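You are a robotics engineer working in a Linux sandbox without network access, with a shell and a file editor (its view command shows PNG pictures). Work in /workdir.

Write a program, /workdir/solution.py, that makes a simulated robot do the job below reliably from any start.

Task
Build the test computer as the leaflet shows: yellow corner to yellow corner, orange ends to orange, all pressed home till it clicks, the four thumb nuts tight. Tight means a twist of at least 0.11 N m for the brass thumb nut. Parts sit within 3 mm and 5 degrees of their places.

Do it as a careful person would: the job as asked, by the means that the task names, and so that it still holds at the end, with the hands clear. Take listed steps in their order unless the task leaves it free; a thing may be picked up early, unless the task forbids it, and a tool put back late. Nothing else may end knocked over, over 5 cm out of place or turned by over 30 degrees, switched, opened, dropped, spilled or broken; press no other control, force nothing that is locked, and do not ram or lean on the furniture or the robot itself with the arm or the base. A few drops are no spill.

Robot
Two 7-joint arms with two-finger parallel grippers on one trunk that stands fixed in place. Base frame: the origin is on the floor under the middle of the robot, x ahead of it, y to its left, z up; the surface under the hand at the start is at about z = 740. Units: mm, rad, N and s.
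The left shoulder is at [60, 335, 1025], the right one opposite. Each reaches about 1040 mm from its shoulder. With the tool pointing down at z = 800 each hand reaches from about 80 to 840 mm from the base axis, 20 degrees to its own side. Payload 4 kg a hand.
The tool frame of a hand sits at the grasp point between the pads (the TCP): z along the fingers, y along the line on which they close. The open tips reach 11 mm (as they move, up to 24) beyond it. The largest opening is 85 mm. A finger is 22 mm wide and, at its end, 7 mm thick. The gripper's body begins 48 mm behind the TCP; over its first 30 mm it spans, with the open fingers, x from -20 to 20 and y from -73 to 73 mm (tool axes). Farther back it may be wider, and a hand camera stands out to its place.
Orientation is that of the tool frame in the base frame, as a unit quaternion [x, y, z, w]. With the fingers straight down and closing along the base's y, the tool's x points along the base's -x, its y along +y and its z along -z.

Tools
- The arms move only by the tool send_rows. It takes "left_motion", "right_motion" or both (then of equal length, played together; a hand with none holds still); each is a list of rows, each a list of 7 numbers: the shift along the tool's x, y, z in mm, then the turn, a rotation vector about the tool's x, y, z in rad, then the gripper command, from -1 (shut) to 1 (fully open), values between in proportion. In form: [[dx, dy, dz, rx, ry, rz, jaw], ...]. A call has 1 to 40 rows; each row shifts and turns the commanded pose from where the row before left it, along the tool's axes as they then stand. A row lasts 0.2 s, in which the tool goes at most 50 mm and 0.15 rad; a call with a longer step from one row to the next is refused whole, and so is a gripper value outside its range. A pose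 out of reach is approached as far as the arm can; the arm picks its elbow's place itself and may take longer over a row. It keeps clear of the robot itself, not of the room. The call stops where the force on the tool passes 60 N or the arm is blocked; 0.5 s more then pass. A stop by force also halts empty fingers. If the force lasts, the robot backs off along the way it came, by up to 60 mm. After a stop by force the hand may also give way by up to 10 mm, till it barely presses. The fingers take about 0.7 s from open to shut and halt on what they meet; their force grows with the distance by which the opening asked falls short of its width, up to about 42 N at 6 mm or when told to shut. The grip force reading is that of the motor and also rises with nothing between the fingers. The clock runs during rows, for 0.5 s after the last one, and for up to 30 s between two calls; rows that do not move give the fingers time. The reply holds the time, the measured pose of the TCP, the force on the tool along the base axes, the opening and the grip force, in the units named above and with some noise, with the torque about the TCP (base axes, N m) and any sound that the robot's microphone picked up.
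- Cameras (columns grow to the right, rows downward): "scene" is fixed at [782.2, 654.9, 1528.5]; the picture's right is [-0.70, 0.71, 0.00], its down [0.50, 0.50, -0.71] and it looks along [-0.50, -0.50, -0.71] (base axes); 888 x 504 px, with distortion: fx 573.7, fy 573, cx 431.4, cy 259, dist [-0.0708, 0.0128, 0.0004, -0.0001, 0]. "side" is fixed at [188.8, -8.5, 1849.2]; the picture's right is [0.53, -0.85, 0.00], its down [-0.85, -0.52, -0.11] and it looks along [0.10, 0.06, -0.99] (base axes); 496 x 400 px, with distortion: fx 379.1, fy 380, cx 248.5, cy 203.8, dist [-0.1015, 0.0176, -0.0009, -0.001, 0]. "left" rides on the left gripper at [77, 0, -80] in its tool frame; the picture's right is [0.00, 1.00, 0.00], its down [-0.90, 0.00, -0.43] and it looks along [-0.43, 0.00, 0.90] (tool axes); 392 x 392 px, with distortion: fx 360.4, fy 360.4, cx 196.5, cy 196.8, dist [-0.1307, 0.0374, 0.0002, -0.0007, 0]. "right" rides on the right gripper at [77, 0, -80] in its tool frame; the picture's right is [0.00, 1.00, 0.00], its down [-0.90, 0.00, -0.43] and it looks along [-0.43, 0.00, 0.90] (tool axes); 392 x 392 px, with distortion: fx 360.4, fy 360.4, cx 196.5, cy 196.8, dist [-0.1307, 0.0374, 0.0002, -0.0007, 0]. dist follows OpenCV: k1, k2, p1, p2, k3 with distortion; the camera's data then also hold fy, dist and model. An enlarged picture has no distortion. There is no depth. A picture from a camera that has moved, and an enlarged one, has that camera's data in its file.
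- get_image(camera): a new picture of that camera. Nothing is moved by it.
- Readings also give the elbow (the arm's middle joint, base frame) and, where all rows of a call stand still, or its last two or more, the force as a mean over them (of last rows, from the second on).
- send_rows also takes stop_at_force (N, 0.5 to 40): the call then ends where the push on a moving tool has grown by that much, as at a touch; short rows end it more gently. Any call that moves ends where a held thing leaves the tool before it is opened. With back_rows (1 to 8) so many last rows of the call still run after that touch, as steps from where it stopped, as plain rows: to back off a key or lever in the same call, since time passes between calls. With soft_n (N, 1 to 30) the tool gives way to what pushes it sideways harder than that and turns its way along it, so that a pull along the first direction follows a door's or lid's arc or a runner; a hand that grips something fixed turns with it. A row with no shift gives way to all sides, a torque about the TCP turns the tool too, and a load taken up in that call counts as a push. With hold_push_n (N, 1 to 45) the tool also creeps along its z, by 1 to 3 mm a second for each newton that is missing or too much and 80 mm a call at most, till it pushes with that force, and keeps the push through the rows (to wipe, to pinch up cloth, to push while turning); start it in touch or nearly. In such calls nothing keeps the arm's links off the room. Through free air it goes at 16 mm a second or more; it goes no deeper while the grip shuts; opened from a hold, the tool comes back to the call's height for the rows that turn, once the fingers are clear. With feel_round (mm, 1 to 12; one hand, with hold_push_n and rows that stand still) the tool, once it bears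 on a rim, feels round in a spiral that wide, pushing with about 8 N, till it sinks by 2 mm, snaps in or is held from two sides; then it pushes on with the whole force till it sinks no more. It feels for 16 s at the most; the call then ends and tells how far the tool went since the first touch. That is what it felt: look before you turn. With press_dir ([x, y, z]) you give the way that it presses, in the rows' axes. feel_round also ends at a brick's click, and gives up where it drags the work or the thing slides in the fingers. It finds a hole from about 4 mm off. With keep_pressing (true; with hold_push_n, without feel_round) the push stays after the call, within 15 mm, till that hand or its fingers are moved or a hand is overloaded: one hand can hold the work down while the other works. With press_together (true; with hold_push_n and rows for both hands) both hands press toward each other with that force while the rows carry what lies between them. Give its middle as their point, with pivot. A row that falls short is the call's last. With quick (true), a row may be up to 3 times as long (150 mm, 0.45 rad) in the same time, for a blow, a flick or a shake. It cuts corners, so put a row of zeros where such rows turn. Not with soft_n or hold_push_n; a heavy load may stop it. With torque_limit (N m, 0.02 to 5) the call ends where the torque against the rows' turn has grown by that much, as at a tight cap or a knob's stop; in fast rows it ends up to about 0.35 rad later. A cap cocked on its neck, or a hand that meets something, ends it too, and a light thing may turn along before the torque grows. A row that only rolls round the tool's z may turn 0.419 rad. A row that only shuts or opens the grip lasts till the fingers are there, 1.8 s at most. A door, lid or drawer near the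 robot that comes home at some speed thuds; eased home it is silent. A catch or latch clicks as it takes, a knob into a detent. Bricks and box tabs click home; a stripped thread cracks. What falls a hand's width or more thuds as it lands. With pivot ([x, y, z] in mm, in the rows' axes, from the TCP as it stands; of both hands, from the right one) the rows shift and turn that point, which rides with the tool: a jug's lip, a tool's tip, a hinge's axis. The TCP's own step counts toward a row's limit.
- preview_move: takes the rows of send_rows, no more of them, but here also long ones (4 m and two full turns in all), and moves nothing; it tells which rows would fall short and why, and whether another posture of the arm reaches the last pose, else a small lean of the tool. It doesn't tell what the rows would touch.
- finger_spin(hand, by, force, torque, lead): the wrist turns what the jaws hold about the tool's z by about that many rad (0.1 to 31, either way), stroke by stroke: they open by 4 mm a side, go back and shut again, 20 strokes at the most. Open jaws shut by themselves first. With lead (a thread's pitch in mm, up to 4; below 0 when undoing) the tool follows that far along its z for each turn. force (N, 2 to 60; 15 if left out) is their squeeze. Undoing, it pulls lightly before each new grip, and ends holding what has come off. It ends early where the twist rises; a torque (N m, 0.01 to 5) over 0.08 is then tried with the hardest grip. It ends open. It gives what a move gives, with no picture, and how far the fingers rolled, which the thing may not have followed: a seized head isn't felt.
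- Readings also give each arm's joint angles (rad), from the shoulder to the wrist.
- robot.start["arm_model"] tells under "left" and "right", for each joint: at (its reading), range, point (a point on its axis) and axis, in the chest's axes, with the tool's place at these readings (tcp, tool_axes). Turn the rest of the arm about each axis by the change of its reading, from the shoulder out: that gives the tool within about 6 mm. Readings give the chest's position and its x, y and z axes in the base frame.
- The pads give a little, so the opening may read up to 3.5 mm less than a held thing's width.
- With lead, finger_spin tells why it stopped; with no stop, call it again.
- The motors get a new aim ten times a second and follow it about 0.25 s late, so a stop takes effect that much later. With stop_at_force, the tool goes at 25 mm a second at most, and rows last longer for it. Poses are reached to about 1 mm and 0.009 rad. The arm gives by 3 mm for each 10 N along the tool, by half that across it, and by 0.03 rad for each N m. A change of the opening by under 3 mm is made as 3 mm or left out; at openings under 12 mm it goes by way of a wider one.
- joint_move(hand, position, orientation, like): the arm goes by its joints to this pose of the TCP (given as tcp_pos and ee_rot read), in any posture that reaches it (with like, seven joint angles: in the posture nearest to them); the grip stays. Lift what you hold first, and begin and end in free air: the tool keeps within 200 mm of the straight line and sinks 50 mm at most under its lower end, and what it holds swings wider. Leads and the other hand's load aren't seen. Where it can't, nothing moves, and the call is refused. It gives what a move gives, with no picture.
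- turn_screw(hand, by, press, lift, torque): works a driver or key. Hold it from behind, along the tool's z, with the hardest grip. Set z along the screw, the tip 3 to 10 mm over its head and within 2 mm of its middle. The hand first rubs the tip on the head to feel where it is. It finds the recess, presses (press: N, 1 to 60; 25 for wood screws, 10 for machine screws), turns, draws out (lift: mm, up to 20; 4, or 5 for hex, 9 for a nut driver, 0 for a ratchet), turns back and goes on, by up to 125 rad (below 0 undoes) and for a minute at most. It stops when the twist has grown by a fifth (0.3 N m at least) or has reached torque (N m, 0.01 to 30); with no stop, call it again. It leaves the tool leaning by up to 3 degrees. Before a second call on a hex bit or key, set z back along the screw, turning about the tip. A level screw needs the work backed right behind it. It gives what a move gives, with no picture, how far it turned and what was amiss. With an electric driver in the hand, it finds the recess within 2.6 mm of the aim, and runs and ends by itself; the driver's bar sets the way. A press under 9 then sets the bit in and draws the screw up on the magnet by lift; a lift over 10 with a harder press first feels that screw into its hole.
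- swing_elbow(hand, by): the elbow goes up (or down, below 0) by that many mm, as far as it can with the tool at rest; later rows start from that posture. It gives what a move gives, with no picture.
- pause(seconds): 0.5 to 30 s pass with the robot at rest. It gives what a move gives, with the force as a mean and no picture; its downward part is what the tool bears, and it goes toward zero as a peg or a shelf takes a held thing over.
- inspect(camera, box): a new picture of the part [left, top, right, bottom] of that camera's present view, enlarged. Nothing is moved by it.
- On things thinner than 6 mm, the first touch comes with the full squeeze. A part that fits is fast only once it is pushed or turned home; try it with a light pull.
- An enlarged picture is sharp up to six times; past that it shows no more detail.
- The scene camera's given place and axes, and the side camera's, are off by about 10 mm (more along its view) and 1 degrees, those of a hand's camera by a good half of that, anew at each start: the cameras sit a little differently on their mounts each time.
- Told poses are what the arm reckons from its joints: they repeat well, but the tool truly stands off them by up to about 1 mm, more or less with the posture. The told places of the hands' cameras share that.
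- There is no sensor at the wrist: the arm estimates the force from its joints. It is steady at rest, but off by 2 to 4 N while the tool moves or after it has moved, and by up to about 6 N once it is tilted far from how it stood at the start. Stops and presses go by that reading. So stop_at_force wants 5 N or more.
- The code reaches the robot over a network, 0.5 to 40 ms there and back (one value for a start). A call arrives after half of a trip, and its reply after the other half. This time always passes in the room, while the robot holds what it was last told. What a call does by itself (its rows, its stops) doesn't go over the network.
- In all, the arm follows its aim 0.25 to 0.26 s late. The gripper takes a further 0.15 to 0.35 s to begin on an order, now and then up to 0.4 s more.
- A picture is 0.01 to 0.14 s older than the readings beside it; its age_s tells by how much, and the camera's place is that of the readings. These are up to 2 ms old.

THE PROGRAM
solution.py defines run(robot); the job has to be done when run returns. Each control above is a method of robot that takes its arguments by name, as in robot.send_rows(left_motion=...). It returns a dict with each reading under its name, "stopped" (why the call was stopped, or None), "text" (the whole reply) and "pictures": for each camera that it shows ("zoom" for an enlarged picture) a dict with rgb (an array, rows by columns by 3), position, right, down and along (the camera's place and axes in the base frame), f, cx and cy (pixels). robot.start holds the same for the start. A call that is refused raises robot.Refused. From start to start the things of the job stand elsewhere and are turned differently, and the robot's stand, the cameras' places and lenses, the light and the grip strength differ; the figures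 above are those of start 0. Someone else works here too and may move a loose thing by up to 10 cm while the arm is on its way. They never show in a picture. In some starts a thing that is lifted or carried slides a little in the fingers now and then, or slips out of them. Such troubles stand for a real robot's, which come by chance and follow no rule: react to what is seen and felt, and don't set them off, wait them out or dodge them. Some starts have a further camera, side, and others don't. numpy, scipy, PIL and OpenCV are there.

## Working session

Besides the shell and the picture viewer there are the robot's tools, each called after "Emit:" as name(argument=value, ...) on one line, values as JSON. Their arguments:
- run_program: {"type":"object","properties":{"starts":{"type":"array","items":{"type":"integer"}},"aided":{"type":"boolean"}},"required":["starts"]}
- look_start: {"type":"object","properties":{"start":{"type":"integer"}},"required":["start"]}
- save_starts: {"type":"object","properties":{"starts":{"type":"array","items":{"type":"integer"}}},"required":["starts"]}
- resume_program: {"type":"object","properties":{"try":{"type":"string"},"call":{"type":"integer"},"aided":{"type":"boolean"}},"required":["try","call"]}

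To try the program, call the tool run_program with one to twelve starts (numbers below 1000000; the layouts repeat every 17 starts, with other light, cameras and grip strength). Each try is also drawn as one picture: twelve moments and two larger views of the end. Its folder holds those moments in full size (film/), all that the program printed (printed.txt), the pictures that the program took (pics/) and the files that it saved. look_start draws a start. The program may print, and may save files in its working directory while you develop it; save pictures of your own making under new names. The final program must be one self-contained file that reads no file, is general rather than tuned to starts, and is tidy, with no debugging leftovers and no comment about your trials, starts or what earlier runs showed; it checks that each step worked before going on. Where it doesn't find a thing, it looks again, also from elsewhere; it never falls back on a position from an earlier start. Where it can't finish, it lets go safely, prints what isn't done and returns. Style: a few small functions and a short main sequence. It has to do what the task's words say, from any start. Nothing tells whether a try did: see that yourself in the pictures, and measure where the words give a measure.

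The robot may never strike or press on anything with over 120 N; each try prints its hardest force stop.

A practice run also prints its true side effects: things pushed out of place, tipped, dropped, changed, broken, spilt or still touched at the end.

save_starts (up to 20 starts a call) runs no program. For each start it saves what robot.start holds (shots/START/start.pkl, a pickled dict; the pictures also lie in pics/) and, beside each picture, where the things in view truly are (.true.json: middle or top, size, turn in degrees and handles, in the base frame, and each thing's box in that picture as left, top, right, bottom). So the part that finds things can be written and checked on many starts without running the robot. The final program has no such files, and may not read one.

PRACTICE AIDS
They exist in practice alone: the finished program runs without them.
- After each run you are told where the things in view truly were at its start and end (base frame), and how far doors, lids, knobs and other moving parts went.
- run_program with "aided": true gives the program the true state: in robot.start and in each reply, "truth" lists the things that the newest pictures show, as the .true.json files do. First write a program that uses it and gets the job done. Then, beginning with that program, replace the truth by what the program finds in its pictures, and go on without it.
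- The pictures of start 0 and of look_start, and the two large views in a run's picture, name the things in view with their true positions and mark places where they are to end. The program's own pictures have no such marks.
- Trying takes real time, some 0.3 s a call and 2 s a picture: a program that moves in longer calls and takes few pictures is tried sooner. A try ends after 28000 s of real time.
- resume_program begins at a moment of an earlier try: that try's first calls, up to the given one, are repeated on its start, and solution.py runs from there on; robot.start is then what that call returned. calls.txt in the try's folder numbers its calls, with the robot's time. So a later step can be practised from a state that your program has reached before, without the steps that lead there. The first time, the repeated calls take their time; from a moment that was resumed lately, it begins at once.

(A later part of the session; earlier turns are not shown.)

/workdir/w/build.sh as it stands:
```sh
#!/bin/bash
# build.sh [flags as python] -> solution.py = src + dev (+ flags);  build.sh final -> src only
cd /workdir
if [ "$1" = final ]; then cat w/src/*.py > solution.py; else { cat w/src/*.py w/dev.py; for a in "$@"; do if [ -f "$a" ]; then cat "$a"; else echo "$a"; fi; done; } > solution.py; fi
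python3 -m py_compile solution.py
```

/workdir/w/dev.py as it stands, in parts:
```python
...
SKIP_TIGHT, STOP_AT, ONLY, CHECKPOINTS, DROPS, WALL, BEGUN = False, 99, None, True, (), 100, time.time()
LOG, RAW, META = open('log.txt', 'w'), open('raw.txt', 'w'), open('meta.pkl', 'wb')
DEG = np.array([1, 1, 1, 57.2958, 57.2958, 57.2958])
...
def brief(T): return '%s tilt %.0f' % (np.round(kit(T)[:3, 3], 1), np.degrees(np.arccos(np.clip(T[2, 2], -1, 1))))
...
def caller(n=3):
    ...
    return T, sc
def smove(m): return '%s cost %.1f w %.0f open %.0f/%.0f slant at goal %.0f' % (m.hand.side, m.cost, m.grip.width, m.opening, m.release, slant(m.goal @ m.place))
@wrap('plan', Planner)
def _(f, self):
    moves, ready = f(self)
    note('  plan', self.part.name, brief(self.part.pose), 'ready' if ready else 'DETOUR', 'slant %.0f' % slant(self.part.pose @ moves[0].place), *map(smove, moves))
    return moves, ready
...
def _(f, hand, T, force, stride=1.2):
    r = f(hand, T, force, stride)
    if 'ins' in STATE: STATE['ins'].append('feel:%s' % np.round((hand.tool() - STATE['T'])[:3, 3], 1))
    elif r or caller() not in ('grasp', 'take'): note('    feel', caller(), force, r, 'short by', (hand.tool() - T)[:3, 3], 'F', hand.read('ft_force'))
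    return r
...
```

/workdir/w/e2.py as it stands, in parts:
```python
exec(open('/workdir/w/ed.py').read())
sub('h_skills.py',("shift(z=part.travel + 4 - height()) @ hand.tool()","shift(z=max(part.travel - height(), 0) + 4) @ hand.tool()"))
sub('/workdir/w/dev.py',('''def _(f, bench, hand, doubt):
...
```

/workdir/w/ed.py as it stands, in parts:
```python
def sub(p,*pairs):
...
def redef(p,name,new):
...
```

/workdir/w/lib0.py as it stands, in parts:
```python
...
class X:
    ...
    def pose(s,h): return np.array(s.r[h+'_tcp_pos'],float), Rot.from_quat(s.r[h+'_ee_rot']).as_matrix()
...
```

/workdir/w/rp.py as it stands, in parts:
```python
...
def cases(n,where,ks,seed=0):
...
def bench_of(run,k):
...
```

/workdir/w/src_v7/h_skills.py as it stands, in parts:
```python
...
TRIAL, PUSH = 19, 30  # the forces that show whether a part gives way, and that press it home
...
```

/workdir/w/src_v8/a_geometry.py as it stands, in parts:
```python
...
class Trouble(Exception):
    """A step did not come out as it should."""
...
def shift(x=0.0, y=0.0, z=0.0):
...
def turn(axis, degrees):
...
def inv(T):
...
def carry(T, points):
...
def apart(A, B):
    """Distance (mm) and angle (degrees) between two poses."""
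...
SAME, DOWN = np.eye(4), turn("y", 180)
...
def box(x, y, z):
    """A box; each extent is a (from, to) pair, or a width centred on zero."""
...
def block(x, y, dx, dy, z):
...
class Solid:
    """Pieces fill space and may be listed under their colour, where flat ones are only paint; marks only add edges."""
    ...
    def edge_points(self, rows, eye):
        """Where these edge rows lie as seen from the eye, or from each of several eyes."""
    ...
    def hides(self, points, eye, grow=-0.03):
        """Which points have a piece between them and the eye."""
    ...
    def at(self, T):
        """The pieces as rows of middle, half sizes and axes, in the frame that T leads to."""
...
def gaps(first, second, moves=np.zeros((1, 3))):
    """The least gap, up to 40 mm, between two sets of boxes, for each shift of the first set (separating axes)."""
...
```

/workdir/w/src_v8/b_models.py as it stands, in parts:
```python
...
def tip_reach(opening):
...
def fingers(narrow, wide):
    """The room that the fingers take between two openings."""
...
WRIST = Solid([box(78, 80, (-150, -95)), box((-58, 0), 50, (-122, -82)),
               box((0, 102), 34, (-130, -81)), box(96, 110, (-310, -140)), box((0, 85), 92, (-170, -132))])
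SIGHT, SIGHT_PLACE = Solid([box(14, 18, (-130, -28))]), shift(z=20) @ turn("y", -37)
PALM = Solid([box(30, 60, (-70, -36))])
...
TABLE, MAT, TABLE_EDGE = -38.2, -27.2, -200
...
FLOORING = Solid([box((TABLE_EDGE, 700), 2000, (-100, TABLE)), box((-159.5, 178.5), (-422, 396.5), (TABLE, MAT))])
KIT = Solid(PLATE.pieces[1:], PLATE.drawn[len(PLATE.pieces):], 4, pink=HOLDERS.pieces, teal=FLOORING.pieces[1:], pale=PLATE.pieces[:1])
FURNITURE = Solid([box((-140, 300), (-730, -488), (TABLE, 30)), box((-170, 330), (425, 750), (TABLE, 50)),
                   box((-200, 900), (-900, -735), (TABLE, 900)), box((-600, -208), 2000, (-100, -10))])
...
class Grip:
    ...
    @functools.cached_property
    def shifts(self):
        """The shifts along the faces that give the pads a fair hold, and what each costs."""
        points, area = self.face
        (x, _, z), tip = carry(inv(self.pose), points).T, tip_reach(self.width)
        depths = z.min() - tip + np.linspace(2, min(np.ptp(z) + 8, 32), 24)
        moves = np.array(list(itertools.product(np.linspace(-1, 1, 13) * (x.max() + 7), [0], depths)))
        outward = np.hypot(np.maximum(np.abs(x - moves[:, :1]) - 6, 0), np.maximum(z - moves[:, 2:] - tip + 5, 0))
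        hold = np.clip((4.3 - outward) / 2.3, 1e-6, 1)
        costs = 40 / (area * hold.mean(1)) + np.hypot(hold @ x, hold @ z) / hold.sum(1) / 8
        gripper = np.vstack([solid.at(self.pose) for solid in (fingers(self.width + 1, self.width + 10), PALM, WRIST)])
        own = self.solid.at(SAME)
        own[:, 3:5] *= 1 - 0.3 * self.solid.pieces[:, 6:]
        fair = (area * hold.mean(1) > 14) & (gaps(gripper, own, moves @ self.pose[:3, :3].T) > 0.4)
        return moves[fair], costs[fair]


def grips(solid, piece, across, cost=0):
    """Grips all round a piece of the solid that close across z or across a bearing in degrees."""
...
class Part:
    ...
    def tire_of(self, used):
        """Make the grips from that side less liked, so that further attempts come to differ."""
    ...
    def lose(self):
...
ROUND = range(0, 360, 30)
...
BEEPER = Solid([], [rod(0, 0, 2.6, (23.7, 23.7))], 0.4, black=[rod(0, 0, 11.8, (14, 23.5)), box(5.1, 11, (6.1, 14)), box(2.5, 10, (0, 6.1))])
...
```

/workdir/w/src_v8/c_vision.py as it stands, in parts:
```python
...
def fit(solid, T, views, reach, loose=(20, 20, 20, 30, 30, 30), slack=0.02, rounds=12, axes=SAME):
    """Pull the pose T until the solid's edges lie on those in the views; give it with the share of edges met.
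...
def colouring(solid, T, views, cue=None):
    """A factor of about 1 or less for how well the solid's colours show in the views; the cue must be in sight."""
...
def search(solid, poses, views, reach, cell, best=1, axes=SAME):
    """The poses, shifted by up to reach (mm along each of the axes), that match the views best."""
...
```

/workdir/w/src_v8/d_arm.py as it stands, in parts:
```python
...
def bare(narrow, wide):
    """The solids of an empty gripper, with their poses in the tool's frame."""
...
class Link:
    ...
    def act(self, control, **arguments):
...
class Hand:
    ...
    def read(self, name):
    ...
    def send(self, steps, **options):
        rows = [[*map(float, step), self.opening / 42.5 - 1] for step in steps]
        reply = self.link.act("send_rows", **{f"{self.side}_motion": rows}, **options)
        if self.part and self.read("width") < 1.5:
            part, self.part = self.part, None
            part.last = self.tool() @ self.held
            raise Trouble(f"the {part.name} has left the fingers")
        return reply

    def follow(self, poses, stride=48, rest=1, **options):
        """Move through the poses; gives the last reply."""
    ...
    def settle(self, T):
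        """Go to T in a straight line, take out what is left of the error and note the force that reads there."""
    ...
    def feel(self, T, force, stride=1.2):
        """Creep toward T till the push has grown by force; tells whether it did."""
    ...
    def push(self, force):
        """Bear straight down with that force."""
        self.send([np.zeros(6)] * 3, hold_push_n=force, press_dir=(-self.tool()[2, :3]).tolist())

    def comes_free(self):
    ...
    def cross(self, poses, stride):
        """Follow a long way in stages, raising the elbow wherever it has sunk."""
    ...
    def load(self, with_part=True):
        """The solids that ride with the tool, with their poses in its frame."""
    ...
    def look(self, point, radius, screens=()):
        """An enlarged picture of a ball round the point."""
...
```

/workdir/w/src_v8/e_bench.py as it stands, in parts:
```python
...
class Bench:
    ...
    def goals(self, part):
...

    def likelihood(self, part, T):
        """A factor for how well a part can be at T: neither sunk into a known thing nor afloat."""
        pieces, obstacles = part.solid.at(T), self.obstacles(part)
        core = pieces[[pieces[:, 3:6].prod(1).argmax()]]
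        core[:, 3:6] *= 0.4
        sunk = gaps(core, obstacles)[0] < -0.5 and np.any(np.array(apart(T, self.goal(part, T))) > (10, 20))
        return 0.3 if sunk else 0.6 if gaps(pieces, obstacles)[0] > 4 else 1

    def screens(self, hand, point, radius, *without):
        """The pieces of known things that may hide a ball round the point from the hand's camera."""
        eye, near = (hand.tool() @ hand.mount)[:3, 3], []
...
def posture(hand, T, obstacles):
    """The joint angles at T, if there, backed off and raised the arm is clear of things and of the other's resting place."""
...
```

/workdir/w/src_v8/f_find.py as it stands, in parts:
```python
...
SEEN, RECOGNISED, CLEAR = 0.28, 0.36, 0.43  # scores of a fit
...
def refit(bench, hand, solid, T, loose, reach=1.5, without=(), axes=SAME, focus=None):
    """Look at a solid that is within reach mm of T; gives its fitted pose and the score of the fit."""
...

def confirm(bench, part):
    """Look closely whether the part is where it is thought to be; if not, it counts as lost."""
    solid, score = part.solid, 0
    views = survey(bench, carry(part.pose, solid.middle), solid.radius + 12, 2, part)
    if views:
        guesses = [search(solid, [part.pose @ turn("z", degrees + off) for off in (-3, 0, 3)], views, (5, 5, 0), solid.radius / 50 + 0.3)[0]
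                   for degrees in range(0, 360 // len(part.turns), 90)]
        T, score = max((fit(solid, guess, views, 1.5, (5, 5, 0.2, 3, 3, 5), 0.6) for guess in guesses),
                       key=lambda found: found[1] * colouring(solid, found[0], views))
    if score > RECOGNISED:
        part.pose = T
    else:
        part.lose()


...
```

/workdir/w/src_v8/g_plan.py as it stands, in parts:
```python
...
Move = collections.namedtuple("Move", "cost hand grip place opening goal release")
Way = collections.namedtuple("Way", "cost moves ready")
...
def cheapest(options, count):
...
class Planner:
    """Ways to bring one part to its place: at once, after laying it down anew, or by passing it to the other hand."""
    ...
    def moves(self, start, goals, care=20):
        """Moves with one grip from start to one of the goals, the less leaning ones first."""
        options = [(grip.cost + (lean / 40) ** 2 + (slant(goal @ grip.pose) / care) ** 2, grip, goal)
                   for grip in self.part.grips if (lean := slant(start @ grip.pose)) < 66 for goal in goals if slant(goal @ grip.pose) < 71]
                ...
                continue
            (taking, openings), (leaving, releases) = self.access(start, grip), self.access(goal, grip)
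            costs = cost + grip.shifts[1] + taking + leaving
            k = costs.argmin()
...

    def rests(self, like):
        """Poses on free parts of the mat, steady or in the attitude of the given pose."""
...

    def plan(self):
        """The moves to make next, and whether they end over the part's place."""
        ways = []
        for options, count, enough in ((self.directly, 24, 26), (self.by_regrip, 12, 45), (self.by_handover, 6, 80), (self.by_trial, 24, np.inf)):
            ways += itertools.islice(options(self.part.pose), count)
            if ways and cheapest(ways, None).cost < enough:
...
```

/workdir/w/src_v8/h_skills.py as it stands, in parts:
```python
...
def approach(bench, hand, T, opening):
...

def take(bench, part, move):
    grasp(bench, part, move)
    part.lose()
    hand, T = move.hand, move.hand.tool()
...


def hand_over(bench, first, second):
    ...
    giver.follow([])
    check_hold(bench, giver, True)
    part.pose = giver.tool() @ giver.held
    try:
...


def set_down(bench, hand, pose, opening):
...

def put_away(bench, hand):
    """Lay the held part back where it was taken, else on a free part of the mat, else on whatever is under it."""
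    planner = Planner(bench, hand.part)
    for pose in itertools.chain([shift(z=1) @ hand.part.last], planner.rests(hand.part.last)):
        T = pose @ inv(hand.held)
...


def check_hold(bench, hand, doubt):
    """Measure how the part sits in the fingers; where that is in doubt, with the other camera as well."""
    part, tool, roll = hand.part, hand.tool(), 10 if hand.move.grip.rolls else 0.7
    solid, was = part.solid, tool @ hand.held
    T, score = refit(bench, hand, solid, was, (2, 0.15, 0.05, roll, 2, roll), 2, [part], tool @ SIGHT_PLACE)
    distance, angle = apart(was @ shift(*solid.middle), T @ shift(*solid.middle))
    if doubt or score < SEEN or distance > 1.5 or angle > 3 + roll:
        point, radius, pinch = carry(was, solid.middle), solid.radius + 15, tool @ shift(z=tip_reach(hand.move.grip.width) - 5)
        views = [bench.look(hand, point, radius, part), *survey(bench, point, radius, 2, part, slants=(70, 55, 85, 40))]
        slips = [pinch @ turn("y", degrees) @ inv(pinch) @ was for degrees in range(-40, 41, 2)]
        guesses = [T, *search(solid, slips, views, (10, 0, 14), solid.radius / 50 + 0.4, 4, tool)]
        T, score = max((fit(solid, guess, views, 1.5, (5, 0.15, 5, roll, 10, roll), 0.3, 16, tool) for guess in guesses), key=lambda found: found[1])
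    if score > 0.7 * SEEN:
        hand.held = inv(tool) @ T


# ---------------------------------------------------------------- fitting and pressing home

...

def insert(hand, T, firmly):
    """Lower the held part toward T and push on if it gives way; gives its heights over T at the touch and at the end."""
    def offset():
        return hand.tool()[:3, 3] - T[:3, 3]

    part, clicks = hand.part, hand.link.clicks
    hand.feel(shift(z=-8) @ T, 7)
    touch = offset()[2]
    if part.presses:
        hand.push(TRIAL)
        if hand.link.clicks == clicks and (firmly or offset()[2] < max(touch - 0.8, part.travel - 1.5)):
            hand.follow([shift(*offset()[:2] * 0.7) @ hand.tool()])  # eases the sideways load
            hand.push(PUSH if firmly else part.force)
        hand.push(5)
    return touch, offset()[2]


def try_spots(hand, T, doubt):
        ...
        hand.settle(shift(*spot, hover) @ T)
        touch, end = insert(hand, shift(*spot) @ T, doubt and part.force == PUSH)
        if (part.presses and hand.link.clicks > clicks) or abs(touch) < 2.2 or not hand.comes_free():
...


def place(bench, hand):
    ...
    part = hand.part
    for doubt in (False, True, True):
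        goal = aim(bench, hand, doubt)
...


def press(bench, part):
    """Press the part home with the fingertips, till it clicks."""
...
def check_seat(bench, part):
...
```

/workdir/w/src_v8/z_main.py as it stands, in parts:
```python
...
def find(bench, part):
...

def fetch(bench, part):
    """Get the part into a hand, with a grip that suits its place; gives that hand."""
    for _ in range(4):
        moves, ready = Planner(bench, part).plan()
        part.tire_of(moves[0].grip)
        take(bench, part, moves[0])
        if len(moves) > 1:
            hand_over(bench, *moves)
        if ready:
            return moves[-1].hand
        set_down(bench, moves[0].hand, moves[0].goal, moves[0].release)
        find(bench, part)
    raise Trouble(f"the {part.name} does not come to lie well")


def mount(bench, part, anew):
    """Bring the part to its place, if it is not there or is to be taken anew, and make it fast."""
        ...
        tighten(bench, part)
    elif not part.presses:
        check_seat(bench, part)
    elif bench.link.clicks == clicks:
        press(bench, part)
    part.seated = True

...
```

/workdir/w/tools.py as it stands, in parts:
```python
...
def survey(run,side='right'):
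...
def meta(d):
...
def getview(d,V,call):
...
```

View /workdir/w/a.png

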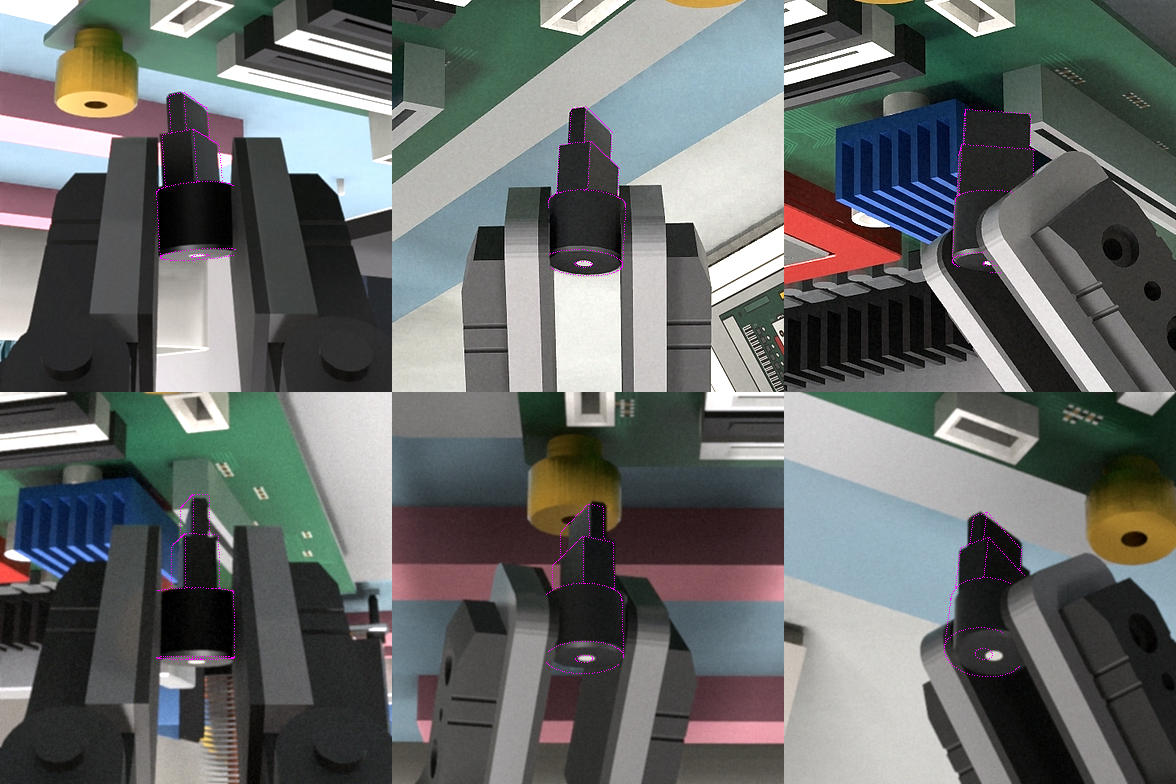

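```bash
cd /workdir; cat > w/e1.py <<'E'
exec(open('/workdir/w/ed.py').read())
redef('e_bench.py','likelihood','''    def likelihood(self, part, T):
        """A factor for how well a part can be at T: neither sunk into a known thing nor afloat."""
        solid, obstacles = part.solid, self.obstacles(part)
        pieces, berths = solid.at(T), self.goals(part) + [self.frame @ part.home @ turn("z", a) for a in ROUND if part.home is not None]
        core = pieces[[pieces[:, 3:6].prod(1).argmax()]]
        core[:, 3:6] *= 0.4
        sunk = gaps(core, obstacles)[0] < -0.5 and all(np.any(np.array(apart(T, berth)) > (10, 20)) for berth in berths)
        buried = FLOORING.hides(carry(inv(self.frame) @ T, solid.edge_points(solid.edges, T[:3, 3])), np.array([0, 0, 9999]), -2.5).any()
        return 0.3 if sunk else 0.6 if buried or gaps(pieces, obstacles)[0] > 4 else 1
''')
sub('d_arm.py',('''        if self.part and self.read("width") < 1.5:
''','''        if "left the tool" in str(reply["stopped"]):
            self.link.act("pause", seconds=1.5)
        if self.part and self.read("width") < 1.5:
'''))
redef('h_skills.py','insert','''def insert(hand, T, firmly):
    """Lower the held part toward T and push on if it gives way; gives its heights over T at the touch and at the end."""
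    def offset():
        return hand.tool()[:3, 3] - T[:3, 3]

    part, clicks = hand.part, hand.link.clicks
    hand.feel(shift(z=-8) @ T, 7)
    touch = offset()[2]
    if part.presses:
        hand.push(TRIAL)
        if hand.link.clicks == clicks and (firmly or offset()[2] < max(touch - 0.7, part.travel - 1.5)):
            hand.follow([shift(*offset()[:2] * 0.7) @ hand.tool()])  # eases the sideways load
            hand.push(part.force)
    return touch, offset()[2]
''')
sub('h_skills.py',('doubt and part.force == PUSH)','doubt)'),('for doubt in (False, True, True):','for doubt in (part.solid is BEEPER, True, True):'))
sub('d_arm.py',('''        """Bear straight down with that force."""
        self.send([np.zeros(6)] * 3, hold_push_n=force, press_dir=(-self.tool()[2, :3]).tolist())
''','''        """Bear straight down with that force, then ease off to a light touch."""
        for newtons in sorted({force, 5}, reverse=True):
            self.send([np.zeros(6)] * 3, hold_push_n=newtons, press_dir=(-self.tool()[2, :3]).tolist())
'''))
redef('h_skills.py','check_hold','''def check_hold(bench, hand, doubt):
    """Measure how the part sits in the fingers; where that is in doubt, with the other camera as well."""
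    part, tool, grip = hand.part, hand.tool(), hand.move.grip
    solid, was = part.solid, tool @ hand.held
    T, score = refit(bench, hand, solid, was, (2, 0.15, 0.05, 0.7, 2, 0.7), 2, [part], tool @ SIGHT_PLACE)
    distance, angle = apart(was @ shift(*solid.middle), T @ shift(*solid.middle))
    if doubt or score < SEEN or distance > 1.5 or angle > 3.7:
        point, radius, pinch = carry(was, solid.middle), solid.radius + 15, tool @ shift(z=tip_reach(grip.width) - 5)
        views = [bench.look(hand, point, radius, part), *survey(bench, point, radius, 2, part, slants=(70, 55, 85, 40))]
        slips = [pinch @ turn("y", degrees) @ inv(pinch) @ was @ turn("z", roll)
                 for degrees in range(-40, 41, 2) for roll in (range(-75, 91, 15) if grip.rolls else [0])]
        guesses = [T, *search(solid, slips, views, (10, 0, 14), solid.radius / 50 + 0.4, 6, tool)]
        loose, axes = (5, 0.15, 5, 0.7, 10, 0.7 + 15 * grip.rolls), tool @ turn("y", np.degrees(np.arctan2(*hand.held[[0, 2], 2])))
        T, score = max((fit(solid, guess, views, 1.5, loose, 0.3, 16, axes) for guess in guesses), key=lambda found: found[1])
    if score > 0.7 * SEEN:
        hand.held = inv(tool) @ T
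''')
sub('h_skills.py',('planner.rests(hand.part.last)):','planner.rests(hand.part.last), planner.rests(hand.tool() @ hand.held)):'))
sub('z_main.py',('''    elif not part.presses:
        check_seat(bench, part)
    elif bench.link.clicks == clicks:
        press(bench, part)
''','''    elif not part.presses or bench.link.clicks == clicks:
        check_seat(bench, part)
        if part.presses:
            press(bench, part)
'''))
E
python3 w/e1.py
cat > w/t42.py <<'E'
exec(open('/workdir/w/tools.py').read())
rows=collections.defaultdict(list)
for d in sorted(glob.glob('/workdir/runs/02[89]_*')):
    V,M=meta(d)
    for m in M:
        if 'confirm' in m.get('label','') and m['views']:
            views=[getview(d,V,k) for k in m['views']]; s=globals()[m['solid']]
            c=colouring(s,m['T'],views); rows[m['solid']].append((round(float(m['score']),2),round(float(c),2),d[-3:],m['label'].split('_')[0]))
for k,r in rows.items():
    r.sort(key=lambda x:x[0]*x[1]); print(k,' '.join('%.2f*%.2f'%x[:2]+('(%s:%s)'%x[2:] if .25<x[0]*x[1]<.42 else '') for x in r if x[0]>.3 and x[0]*x[1]<.55))
E
time python3 w/t42.py
```

```text
BOARD 0.56*0.73(122:35) 0.62*0.69 0.58*0.83 0.53*0.95 0.52*0.98 0.57*0.91 0.54*0.97 0.54*1.00
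MEMORY 
COOLER 0.32*0.48 0.51*0.85 0.51*0.86 0.51*0.88 0.55*0.82 0.53*0.86 0.51*0.90 0.55*0.84 0.57*0.85 0.57*0.88 0.58*0.88 0.56*0.92 0.54*0.96 0.53*0.99 0.57*0.93 0.57*0.96 0.59*0.93
FAN 0.33*1.15(102:314) 0.49*1.10
CARD 0.36*0.84(111:720) 0.56*0.85 0.57*0.91 0.61*0.86 0.63*0.86 0.54*1.01 0.56*0.98
PROCESSOR 0.53*1.02
FRAME 
HEAT_SINK 
WIRELESS 0.31*0.76 0.35*0.76(108:86) 0.40*0.82(133:88)
SECURITY 0.56*0.81 0.54*0.85 0.57*0.81 0.52*0.90 0.55*0.88 0.55*0.88 0.56*0.87 0.57*0.86 0.57*0.88 0.59*0.88 0.58*0.90 0.56*0.95 0.55*0.97 0.56*0.96 0.55*0.98 0.59*0.92 0.59*0.92
BEEPER 
BOOT_STICK 
real	0m11.789s
user	0m8.956s
sys	0m0.617s
```

```bash
cd /workdir; cat > w/e2.py <<'E'
exec(open('/workdir/w/ed.py').read())
redef('f_find.py','confirm','''def confirm(bench, part):
    """Look closely whether the part is where it is thought to be; if not, it counts as lost."""
    solid, views = part.solid, survey(bench, carry(part.pose, part.solid.middle), part.solid.radius + 12, 2, part)
    guesses = [search(solid, [part.pose @ turn("z", degrees + off) for off in (-3, 0, 3)], views, (5, 5, 0), solid.radius / 50 + 0.3)[0]
               for degrees in range(0, 360 // len(part.turns), 90) if views]
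    fits = [fit(solid, guess, views, 1.5, (5, 5, 0.2, 3, 3, 5), 0.6) for guess in guesses]
    fits = [(score * colouring(solid, T, views), T) for T, score in fits if score > RECOGNISED]
    score, T = max(fits, key=lambda found: found[0], default=(0, None))
    if score > (SEEN if part.large else RECOGNISED):
        part.pose = T
    else:
        part.lose()
''')
redef('b_models.py','shifts','''    def shifts(self):
        """The shifts along the faces that give the pads a hold, what each costs, and how a push on the part would lever it round."""
        points, area = self.face
        (x, _, z), tip = carry(inv(self.pose), points).T, tip_reach(self.width)
        depths = z.min() - tip + np.linspace(2, min(np.ptp(z) + 8, 32), 24)
        moves = np.array(list(itertools.product(np.linspace(-1, 1, 13) * (x.max() + 7), [0], depths)))
        outward = np.hypot(np.maximum(np.abs(x - moves[:, :1]) - 6, 0), np.maximum(z - moves[:, 2:] - tip + 5, 0))
        hold = np.clip((4.3 - outward) / 2.3, 1e-6, 1)
        contact, share = area * hold.mean(1), hold / hold.sum(1, keepdims=True)
        costs = 40 / contact + 6 * np.maximum(14 - contact, 0) + np.hypot(share @ x, share @ z) / 8
        levers = np.cross(share @ points, self.pose[:3, 1])[:, 2] ** 2 / (share @ (x ** 2 + z ** 2) - (share @ x) ** 2 - (share @ z) ** 2 + 4)
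        gripper = np.vstack([solid.at(self.pose) for solid in (fingers(self.width + 1, self.width + 10), PALM, WRIST)])
        own = self.solid.at(SAME)
        own[:, 3:5] *= 1 - 0.3 * self.solid.pieces[:, 6:]
        fair = (contact > 5) & (gaps(gripper, own, moves @ self.pose[:3, :3].T) > 0.4)
        return moves[fair], costs[fair], levers[fair]
''')
sub('g_plan.py',('costs = cost + grip.shifts[1] + taking + leaving','costs = cost + grip.shifts[1] + taking + leaving + bool(self.part.presses) * grip.shifts[2] * (40 / care) ** 2'))
sub('b_models.py',('FURNITURE = Solid([box((-140, 300), (-730, -488), (TABLE, 30)), box(','FURNITURE = Solid([box((-140, 300), (-730, -488), (TABLE, 17)), box((-140, 300), (-730, -515), (TABLE, 30)), box('))
E
python3 w/e2.py; python3 - <<'E'
exec(open('/workdir/w/rp.py').read())
C=pickle.load(open('/workdir/w/cases.pkl','rb')); B=pickle.load(open('/workdir/w/bad.pkl','rb'))
for where in C:
    out=[]
    for i in B[where]:
        run,k,T=C[where][i]; b=bench_of(run,k); p=b.parts[k]; old=p.pose; p.pose=T; P=Planner(b,p)
        m=cheapest(P.moves(T,[T],90),None); p.pose=old
        out.append('%d%s:%s'%(i,p.name[0],'%.0f'%m.cost if m else '-'))
    print(where,*out)
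E
```

```text
scatter 3t:69 36w:- 91b:34 95b:- 117b:- 134w:- 142b:- 156w:- 161w:- 166b:- 186b:- 204w:- 209w:- 211b:25 214b:73 233w:- 240t:74
board 23s:- 25b:- 26b:48 28b:- 30b:- 39t:- 56s:- 60b:- 62b:- 63b:- 65b:18 86w:43 90s:44 102b:70 105b:- 110t:22 111t:- 113t:- 121w:- 129s:- 130s:25 134b:- 138b:- 139b:- 140b:- 141b:- 143b:- 163s:- 167s:- 168b:16 171b:- 179b:66 203s:- 205b:15 208b:- 209b:- 215b:-
```

```bash
cd /workdir; cat > w/e3.py <<'E'
exec(open('/workdir/w/ed.py').read())
sub('g_plan.py',('''    def plan(self):
''','''    def by_drag(self, start):
        """Draw the part out of a tight spot under the closed fingertips, along what it lies on."""
        pieces = self.part.solid.at(start)
        body = pieces[pieces[:, 3:6].prod(1).argmax()]
        rise = np.abs(body[8::3]) @ body[3:6]
        foot = Solid([block(*body[:2], 1, 1, (body[2] - rise - 6, body[2]))]).at(SAME)
        tips = [shift(z=rise + lean / 8) @ shift(*body[:3]) @ turn("z", bearing) @ turn("x", lean) @ turn("z", roll) @ DOWN @ shift(z=-tip_reach(0))
                for lean in (0, 20, 35) for bearing in ROUND for roll in (0, 90)]
        pieces[:, 3:6] = np.maximum(pieces[:, 3:6] - 2, 0.1)
        for length, bearing in itertools.product((15, 30, 50, 80), range(0, 360, 20)):
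            way = carry(turn("z", bearing), np.linspace(0, (length, 0, 0), 9))
            goal, spare = shift(*way[-1]) @ start, gaps(pieces, self.obstacles, way)
            if spare.min() > min(spare[0], 0) - 0.1 and gaps(foot, self.obstacles, 1.2 * way).max() < 0:
                then = cheapest(self.moves(goal, [goal], 90), 2)
                free = (T for T in tips if then and all(gaps(solid.at(T), self.obstacles, way).min() > 1 + 6 * (solid is WRIST) for solid, _ in bare(0, 0)))
                for T, hand in itertools.islice(((T, hand) for T in free for hand in self.bench.hands if posture(hand, T, self.obstacles) is not None), 1):
                    yield Way(70 + length / 10 + then.cost, [Move(0, hand, None, inv(start) @ T, 0, goal, 0)], False)

    def plan(self):
'''),('''        for options, count, enough in ((self.directly, 24, 26), (self.by_regrip, 12, 45), (self.by_handover, 6, 80), (self.by_trial, 24, np.inf)):
''','''        for options, count, enough in ((self.directly, 24, 26), (self.by_regrip, 12, 45), (self.by_handover, 6, 70),
                                       (self.by_trial, 24, 85), (self.by_drag, 8, np.inf)):
'''))
sub('h_skills.py',('''def put_away(bench, hand):
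''','''def drag(bench, part, move):
    hand, T, way = move.hand, part.pose @ move.place, (move.goal - part.pose)[:3, 3]
    approach(bench, hand, shift(z=25) @ T, 0)
    hand.settle(shift(z=6) @ T)
    hand.feel(shift(z=-6) @ T, 6)
    hand.feel(shift(*way) @ hand.tool(), 18, 3)
    hand.follow([shift(z=40) @ hand.tool()], stride=10)
    part.last, part.pose = move.goal, None


def put_away(bench, hand):
'''))
redef('z_main.py','fetch','''def fetch(bench, part):
    """Get the part into a hand, with a grip that suits its place; gives that hand."""
    for _ in range(4):
        moves, ready = Planner(bench, part).plan()
        if moves[0].grip is None:
            drag(bench, part, moves[0])
        else:
            take(bench, part, moves[0])
            if len(moves) > 1:
                hand_over(bench, *moves)
            if ready:
                return moves[-1].hand
            set_down(bench, moves[0].hand, moves[0].goal, moves[0].release)
        find(bench, part)
    raise Trouble(f"the {part.name} does not come to lie well")
''')
sub('h_skills.py',('''def take(bench, part, move):
''','''def take(bench, part, move):
    part.tire_of(move.grip)
'''))
sub('/workdir/w/dev.py',("def smove(m): return '%s","def smove(m): return 'DRAG %s %s' % (m.hand.side, brief(m.goal)) if m.grip is None else '%s"),
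("""    moves, ready = f(self)
""","""    if FORCE_DRAG and getattr(self.part, 'dropped', 0) and self.part.dropped < FORCE_DRAG + 1 and (ways := list(itertools.islice(self.by_drag(self.part.pose), 26))):
        self.part.dropped += 1; moves, ready = ways[-1][1:]
    else: moves, ready = f(self)
"""),("LOG, RAW, META =","FORCE_DRAG = 0\nLOG, RAW, META ="),("elif r or caller() not in ('grasp', 'take')","elif r or caller() not in ('grasp', 'take', '<genexpr>')"))
E
python3 w/e3.py; time python3 - <<'E'
exec(open('/workdir/w/rp.py').read())
C=pickle.load(open('/workdir/w/cases.pkl','rb')); B=pickle.load(open('/workdir/w/bad.pkl','rb'))
for where in C:
    out=[]
    for i in B[where]:
        run,k,T=C[where][i]; b=bench_of(run,k); p=b.parts[k]; old=p.pose; p.pose=T; P=Planner(b,p); t=time.time()
        m=cheapest(P.by_drag(T),8); p.pose=old
        out.append('%d%s:%s(%.0fs)'%(i,p.name[0],'%.0f/%.0fmm'%(m.cost,apart(T,m.moves[0].goal)[0]) if m else '-',time.time()-t))
    print(where,*out,flush=True)
E
```

```text
scatter 3t:79/15mm(2s) 36w:82/30mm(4s) 91b:81/15mm(3s) 95b:83/50mm(13s) 117b:87/30mm(14s) 134w:78/30mm(3s) 142b:80/15mm(2s) 156w:83/15mm(2s) 161w:77/15mm(3s) 166b:78/15mm(3s) 186b:79/30mm(3s) 204w:80/15mm(1s) 209w:79/30mm(3s) 211b:80/15mm(1s) 214b:76/15mm(2s) 233w:80/30mm(3s) 240t:80/15mm(2s)
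board 23s:83/15mm(3s) 25b:84/15mm(9s) 26b:80/15mm(3s) 28b:78/30mm(2s) 30b:-(0s) 39t:77/30mm(1s) 56s:80/30mm(1s) 60b:80/15mm(8s) 62b:79/15mm(7s) 63b:83/15mm(5s) 65b:83/15mm(3s) 86w:78/15mm(0s) 90s:81/15mm(1s) 102b:84/15mm(1s) 105b:-(1s) 110t:76/15mm(0s) 111t:79/30mm(1s) 113t:82/50mm(4s) 121w:79/15mm(0s) 129s:79/15mm(1s) 130s:78/15mm(0s) 134b:78/15mm(4s) 138b:85/15mm(0s) 139b:81/15mm(2s) 140b:78/15mm(1s) 141b:78/15mm(0s) 143b:-(0s) 163s:82/15mm(1s) 167s:93/50mm(2s) 168b:77/15mm(2s) 171b:-(9s) 179b:77/15mm(0s) 203s:-(1s) 205b:80/30mm(0s) 208b:76/15mm(5s) 209b:-(6s) 215b:80/15mm(1s)
real	2m36.042s
user	2m31.236s
sys	0m0.640s
```

```bash
cd /workdir; w/build.sh 'WALL=50' 'SKIP_TIGHT=True' 'ONLY=(0,1,7,8,9,10)' 'FORCE_DRAG=1' 'DROPS=("thumb nut","wireless module","security module","beeper module","boot stick")'
```

```text
(no output)
```

Emit:
run_program(starts=[132,134,122,124,128,126])

```text
start 132: the program ran to its end; ended at 2645 s after 1725 calls; force stops 0; side effects: none; picture: runs/030_start132/film.png
truly, at the start (base frame, mm): green mainboard middle [458.0, 285.0, 782.0], turned -90.0 degrees; processor middle [340.0, -190.0, 767.0], turned -90.0 degrees; brass thumb nut middle [256.0, 276.0, 758.0], turned 178.0 degrees; brass thumb nut middle [297.0, 281.0, 758.0], turned -134.0 degrees; brass thumb nut middle [240.0, 366.0, 758.0], turned 1.0 degrees; brass thumb nut middle [268.0, 132.0, 758.0], turned 78.0 degrees; socket frame middle [336.0, -272.0, 764.0], turned -90.0 degrees; chipset heat sink middle [336.0, -355.0, 765.0], turned -90.0 degrees; wireless module middle [226.0, -407.0, 752.0], turned -122.0 degrees; security module middle [270.0, -245.0, 769.0], turned -90.0 degrees; beeper module middle [258.0, -422.0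, 745.0], turned -91.0 degrees; boot stick middle [270.0, -355.0, 778.0], turned -90.0 degrees; white memory module middle [443.0, -336.0, 769.0], turned -90.0 degrees; white memory module middle [443.0, -384.0, 769.0], turned -90.0 degrees; tower cooler middle [453.0, -195.0, 808.0], turned -90.0 degrees; cooler fan middle [453.0, -278.0, 792.0], turned -90.0 degrees
truly, at the end (base frame, mm): green mainboard middle [399.0, 17.0, 794.0], turned -90.0 degrees; processor middle [341.0, -190.0, 767.0], turned -90.0 degrees; brass thumb nut middle [256.0, 276.0, 758.0], turned 178.0 degrees; brass thumb nut middle [297.0, 281.0, 758.0], turned -134.0 degrees; brass thumb nut middle [451.0, -79.0, 790.0], turned 160.0 degrees; brass thumb nut middle [268.0, 132.0, 758.0], turned 78.0 degrees; socket frame middle [337.0, -272.0, 764.0], turned -90.0 degrees; chipset heat sink middle [337.0, -355.0, 765.0], turned -90.0 degrees; wireless module middle [440.0, -45.0, 796.0], turned 89.0 degrees; security module middle [446.0, -8.0, 793.0], turned 89.0 degrees; beeper module middle [482.0, 83.0, 790.0], turned 88.0 degrees; boot stick middle [522.0, 10.0, 769.0], turned -80.0 degrees; white memory module middle [444.0, -336.0, 769.0], turned -90.0 degrees; white memory module middle [444.0, -384.0, 769.0], turned -90.0 degrees; tower cooler middle [454.0, -195.0, 808.0], turned -90.0 degrees; cooler fan middle [454.0, -278.0, 792.0], turned -90.0 degrees
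Attempt 1: dev drop.
Attempt 1: dev drop.
Attempt 2: the wireless module did not click.
Attempt 3: the wireless module does not go into its place.
Attempt 1: dev drop.
Attempt 2: the security module has left the fingers.
Attempt 1: dev drop.
Attempt 2: out of the right arm's reach.
Attempt 1: dev drop.
WALL LIMIT

start 134: the program ran to its end; ended at 1825 s after 1068 calls; force stops 0; side effects: none; picture: runs/030_start134/film.png
truly, at the start (base frame, mm): green mainboard middle [458.0, 235.0, 782.0], turned -90.0 degrees; processor middle [340.0, -240.0, 767.0], turned -90.0 degrees; brass thumb nut middle [241.0, 202.0, 758.0], turned -144.0 degrees; brass thumb nut middle [289.0, 294.0, 758.0], turned 38.0 degrees; brass thumb nut middle [333.0, 272.0, 758.0], turned 108.0 degrees; brass thumb nut middle [240.0, 52.0, 758.0], turned 30.0 degrees; socket frame middle [336.0, -322.0, 764.0], turned -90.0 degrees; chipset heat sink middle [323.0, -457.0, 756.0], turned 94.0 degrees; wireless module middle [231.0, -249.0, 752.0], turned 28.0 degrees; security module middle [270.0, -295.0, 769.0], turned -90.0 degrees; beeper module middle [373.0, -489.0, 746.0], turned 111.0 degrees; boot stick middle [270.0, -405.0, 778.0], turned -90.0 degrees; white memory module middle [443.0, -386.0, 769.0], turned -90.0 degrees; white memory module middle [443.0, -434.0, 769.0], turned -90.0 degrees; tower cooler middle [452.0, -241.0, 785.0], turned -108.0 degrees; cooler fan middle [453.0, -328.0, 792.0], turned -90.0 degrees
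truly, at the end (base frame, mm): green mainboard middle [399.0, -33.0, 794.0], turned -90.0 degrees; processor middle [340.0, -240.0, 767.0], turned -90.0 degrees; brass thumb nut middle [241.0, 202.0, 758.0], turned -144.0 degrees; brass thumb nut middle [289.0, 294.0, 758.0], turned 38.0 degrees; brass thumb nut middle [333.0, 272.0, 758.0], turned 108.0 degrees; brass thumb nut middle [450.0, -129.0, 790.0], turned 119.0 degrees; socket frame middle [336.0, -322.0, 764.0], turned -90.0 degrees; chipset heat sink middle [323.0, -457.0, 756.0], turned 95.0 degrees; wireless module middle [439.0, -95.0, 796.0], turned 90.0 degrees; security module middle [446.0, -58.0, 793.0], turned 92.0 degrees; beeper module middle [482.0, 33.0, 790.0], turned 90.0 degrees; boot stick middle [315.0, -13.0, 802.0], turned -90.0 degrees; white memory module middle [443.0, -386.0, 769.0], turned -90.0 degrees; white memory module middle [443.0, -434.0, 769.0], turned -90.0 degrees; tower cooler middle [452.0, -241.0, 785.0], turned -111.0 degrees; cooler fan middle [453.0, -328.0, 792.0], turned -90.0 degrees
Attempt 1: dev drop.
Attempt 1: dev drop.
Attempt 1: dev drop.
Attempt 1: the beeper module has left the fingers.
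Attempt 2: dev drop.
Attempt 3: no way was found to get hold of the beeper module.
Attempt 4: no way was found to get hold of the beeper module.
Attempt 1: dev drop.
The computer is built.

start 122: the program ran to its end; ended at 1974 s after 1183 calls; force stops 0; side effects: none; picture: runs/030_start122/film.png
truly, at the start (base frame, mm): green mainboard middle [458.0, 385.0, 782.0], turned -90.0 degrees; processor middle [340.0, -90.0, 767.0], turned -90.0 degrees; brass thumb nut middle [328.0, 348.0, 758.0], turned 90.0 degrees; brass thumb nut middle [240.0, 451.0, 758.0], turned -89.0 degrees; brass thumb nut middle [306.0, 400.0, 758.0], turned -73.0 degrees; socket frame middle [336.0, -172.0, 764.0], turned -90.0 degrees; chipset heat sink middle [337.0, -308.0, 755.0], turned -76.0 degrees; wireless module middle [228.0, -233.0, 751.0], turned 1.0 degrees; security module middle [270.0, -145.0, 769.0], turned -90.0 degrees; beeper module middle [262.0, -179.0, 757.0], turned -97.0 degrees; boot stick middle [270.0, -255.0, 778.0], turned -90.0 degrees; white memory module middle [443.0, -236.0, 769.0], turned -90.0 degrees; white memory module middle [443.0, -284.0, 769.0], turned -90.0 degrees; tower cooler middle [453.0, -95.0, 808.0], turned -90.0 degrees; cooler fan middle [453.0, -178.0, 792.0], turned -90.0 degrees; small video card middle [555.0, -182.0, 790.0], turned -90.0 degrees
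truly, at the end (base frame, mm): green mainboard middle [398.0, 116.0, 794.0], turned -90.0 degrees; processor middle [340.0, -90.0, 767.0], turned -90.0 degrees; brass thumb nut middle [328.0, 348.0, 758.0], turned 90.0 degrees; brass thumb nut middle [240.0, 451.0, 758.0], turned -89.0 degrees; brass thumb nut middle [306.0, 400.0, 758.0], turned -73.0 degrees; brass thumb nut middle [450.0, 21.0, 790.0], turned 119.0 degrees; socket frame middle [336.0, -172.0, 764.0], turned -90.0 degrees; chipset heat sink middle [337.0, -309.0, 755.0], turned -75.0 degrees; wireless module middle [439.0, 55.0, 796.0], turned 90.0 degrees; security module middle [446.0, 91.0, 793.0], turned -90.0 degrees; beeper module middle [481.0, 183.0, 790.0], turned 90.0 degrees; boot stick middle [315.0, 136.0, 802.0], turned 90.0 degrees; white memory module middle [443.0, -236.0, 769.0], turned -90.0 degrees; white memory module middle [443.0, -284.0, 769.0], turned -90.0 degrees; tower cooler middle [453.0, -96.0, 808.0], turned -90.0 degrees; cooler fan middle [453.0, -178.0, 792.0], turned -90.0 degrees
Attempt 1: dev drop.
Attempt 1: no free way for the left arm.
Attempt 2: no free way for the left arm.
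Attempt 3: no free way for the left arm.
Attempt 4: dev drop.
Attempt 1: dev drop.
Attempt 1: dev drop.
Attempt 2: no way was found to get hold of the beeper module.
Attempt 1: dev drop.
The computer is built.

start 124: the program ran to its end; ended at 1949 s after 1238 calls; force stops 0; side effects: none; picture: runs/030_start124/film.png
truly, at the start (base frame, mm): green mainboard middle [458.0, 235.0, 782.0], turned -90.0 degrees; processor middle [340.0, -240.0, 767.0], turned -90.0 degrees; brass thumb nut middle [320.0, 327.0, 758.0], turned -63.0 degrees; brass thumb nut middle [223.0, 222.0, 748.0], turned 86.0 degrees; brass thumb nut middle [278.0, 226.0, 758.0], turned -90.0 degrees; brass thumb nut middle [326.0, 143.0, 758.0], turned 150.0 degrees; socket frame middle [336.0, -322.0, 764.0], turned -90.0 degrees; chipset heat sink middle [264.0, -472.0, 751.0], turned -150.0 degrees; wireless module middle [244.0, -333.0, 755.0], turned 9.0 degrees; security module middle [270.0, -295.0, 769.0], turned -90.0 degrees; beeper module middle [228.0, -118.0, 746.0], turned -98.0 degrees; boot stick middle [270.0, -405.0, 778.0], turned -90.0 degrees; white memory module middle [443.0, -386.0, 769.0], turned -90.0 degrees; white memory module middle [443.0, -434.0, 769.0], turned -90.0 degrees; tower cooler middle [453.0, -245.0, 808.0], turned -90.0 degrees; cooler fan middle [453.0, -328.0, 792.0], turned -90.0 degrees
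truly, at the end (base frame, mm): green mainboard middle [398.0, -33.0, 794.0], turned -90.0 degrees; processor middle [340.0, -240.0, 767.0], turned -90.0 degrees; brass thumb nut middle [320.0, 327.0, 758.0], turned -63.0 degrees; brass thumb nut middle [223.0, 222.0, 748.0], turned 86.0 degrees; brass thumb nut middle [278.0, 226.0, 758.0], turned -90.0 degrees; brass thumb nut middle [450.0, -129.0, 790.0], turned 141.0 degrees; socket frame middle [336.0, -322.0, 764.0], turned -90.0 degrees; chipset heat sink middle [264.0, -473.0, 751.0], turned -152.0 degrees; wireless module middle [438.0, -95.0, 796.0], turned 90.0 degrees; security module middle [445.0, -58.0, 793.0], turned -90.0 degrees; beeper module middle [481.0, 33.0, 790.0], turned -90.0 degrees; boot stick middle [314.0, -13.0, 802.0], turned -90.0 degrees; white memory module middle [443.0, -386.0, 769.0], turned -90.0 degrees; white memory module middle [443.0, -434.0, 769.0], turned -90.0 degrees; tower cooler middle [453.0, -245.0, 808.0], turned -90.0 degrees; cooler fan middle [453.0, -328.0, 792.0], turned -90.0 degrees
Attempt 1: the thumb nut has left the fingers.
Attempt 1: dev drop.
Attempt 1: dev drop.
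Attempt 1: dev drop.
Attempt 2: the beeper module has slid too far in the fingers.
Attempt 1: dev drop.
Attempt 2: the boot stick did not click.
Attempt 3: the boot stick did not click.
The computer is built.

start 128: the program ran to its end; ended at 1390 s after 883 calls; force stops 0; side effects: none; picture: runs/030_start128/film.png
truly, at the start (base frame, mm): green mainboard middle [608.0, 35.0, 782.0], turned -90.0 degrees; processor middle [490.0, -440.0, 767.0], turned -90.0 degrees; brass thumb nut middle [462.0, 164.0, 758.0], turned 65.0 degrees; brass thumb nut middle [377.0, 46.0, 747.0], turned 59.0 degrees; brass thumb nut middle [405.0, 128.0, 758.0], turned -50.0 degrees; brass thumb nut middle [404.0, -47.0, 758.0], turned -55.0 degrees; socket frame middle [486.0, -522.0, 764.0], turned -90.0 degrees; chipset heat sink middle [384.0, -659.0, 754.0], turned -135.0 degrees; wireless module middle [385.0, -492.0, 754.0], turned -59.0 degrees; security module middle [420.0, -495.0, 769.0], turned -90.0 degrees; beeper module middle [445.0, -608.0, 757.0], turned -38.0 degrees; boot stick middle [420.0, -605.0, 778.0], turned -90.0 degrees; white memory module middle [593.0, -586.0, 769.0], turned -90.0 degrees; white memory module middle [593.0, -634.0, 769.0], turned -90.0 degrees; tower cooler middle [603.0, -445.0, 808.0], turned -90.0 degrees; cooler fan middle [603.0, -528.0, 792.0], turned -90.0 degrees
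truly, at the end (base frame, mm): green mainboard middle [549.0, -232.0, 794.0], turned -90.0 degrees; processor middle [490.0, -440.0, 767.0], turned -90.0 degrees; brass thumb nut middle [462.0, 164.0, 758.0], turned 65.0 degrees; brass thumb nut middle [377.0, 46.0, 747.0], turned 59.0 degrees; brass thumb nut middle [405.0, 128.0, 758.0], turned -50.0 degrees; brass thumb nut middle [600.0, -329.0, 790.0], turned 167.0 degrees; socket frame middle [486.0, -522.0, 764.0], turned -90.0 degrees; chipset heat sink middle [383.0, -658.0, 754.0], turned -135.0 degrees; wireless module middle [589.0, -295.0, 796.0], turned -90.0 degrees; security module middle [596.0, -257.0, 793.0], turned -90.0 degrees; beeper module middle [631.0, -167.0, 791.0], turned 90.0 degrees; boot stick middle [464.0, -212.0, 802.0], turned -90.0 degrees; white memory module middle [593.0, -586.0, 769.0], turned -90.0 degrees; white memory module middle [593.0, -634.0, 769.0], turned -90.0 degrees; tower cooler middle [603.0, -445.0, 808.0], turned -90.0 degrees; cooler fan middle [603.0, -528.0, 792.0], turned -90.0 degrees
Attempt 1: dev drop.
Attempt 1: dev drop.
Attempt 1: dev drop.
Attempt 1: dev drop.
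Attempt 1: dev drop.
The computer is built.

start 126: the program ran to its end; ended at 1614 s after 1104 calls; force stops 0; side effects: none; picture: runs/030_start126/film.png
truly, at the start (base frame, mm): green mainboard middle [458.0, 285.0, 782.0], turned -90.0 degrees; processor middle [340.0, -190.0, 767.0], turned -90.0 degrees; brass thumb nut middle [307.0, 391.0, 758.0], turned -117.0 degrees; brass thumb nut middle [256.0, 279.0, 758.0], turned -122.0 degrees; brass thumb nut middle [270.0, 414.0, 758.0], turned 170.0 degrees; brass thumb nut middle [298.0, 200.0, 758.0], turned -90.0 degrees; socket frame middle [336.0, -272.0, 764.0], turned -90.0 degrees; chipset heat sink middle [304.0, -356.0, 760.0], turned -108.0 degrees; wireless module middle [226.0, -142.0, 751.0], turned 117.0 degrees; security module middle [270.0, -245.0, 769.0], turned -90.0 degrees; beeper module middle [224.0, -302.0, 752.0], turned 177.0 degrees; boot stick middle [270.0, -355.0, 778.0], turned -90.0 degrees; white memory module middle [443.0, -336.0, 769.0], turned -90.0 degrees; white memory module middle [443.0, -384.0, 769.0], turned -90.0 degrees; tower cooler middle [453.0, -195.0, 808.0], turned -90.0 degrees; cooler fan middle [453.0, -278.0, 792.0], turned -90.0 degrees
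truly, at the end (base frame, mm): green mainboard middle [398.0, 17.0, 794.0], turned -90.0 degrees; processor middle [340.0, -190.0, 767.0], turned -90.0 degrees; brass thumb nut middle [307.0, 391.0, 758.0], turned -117.0 degrees; brass thumb nut middle [256.0, 279.0, 758.0], turned -122.0 degrees; brass thumb nut middle [270.0, 414.0, 758.0], turned 170.0 degrees; brass thumb nut middle [450.0, -79.0, 790.0], turned 62.0 degrees; socket frame middle [336.0, -272.0, 764.0], turned -90.0 degrees; chipset heat sink middle [304.0, -356.0, 760.0], turned -108.0 degrees; wireless module middle [438.0, -45.0, 796.0], turned -90.0 degrees; security module middle [411.0, -72.0, 825.0], turned -90.0 degrees; beeper module middle [224.0, -302.0, 752.0], turned 177.0 degrees; boot stick middle [270.0, -355.0, 778.0], turned -90.0 degrees; white memory module middle [443.0, -336.0, 769.0], turned -90.0 degrees; white memory module middle [443.0, -384.0, 769.0], turned -90.0 degrees; tower cooler middle [453.0, -195.0, 808.0], turned -90.0 degrees; cooler fan middle [453.0, -278.0, 792.0], turned -90.0 degrees
Attempt 1: dev drop.
Attempt 2: no way was found to get hold of the thumb nut.
Attempt 1: dev drop.
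Attempt 1: dev drop.
Stopped: the security module was not found. Not mounted: thumb nut, thumb nut, processor, socket frame, chipset heat sink, security module, beeper module, boot stick, memory module, memory module, tower cooler, cooler fan, video card, thumb nut.
```

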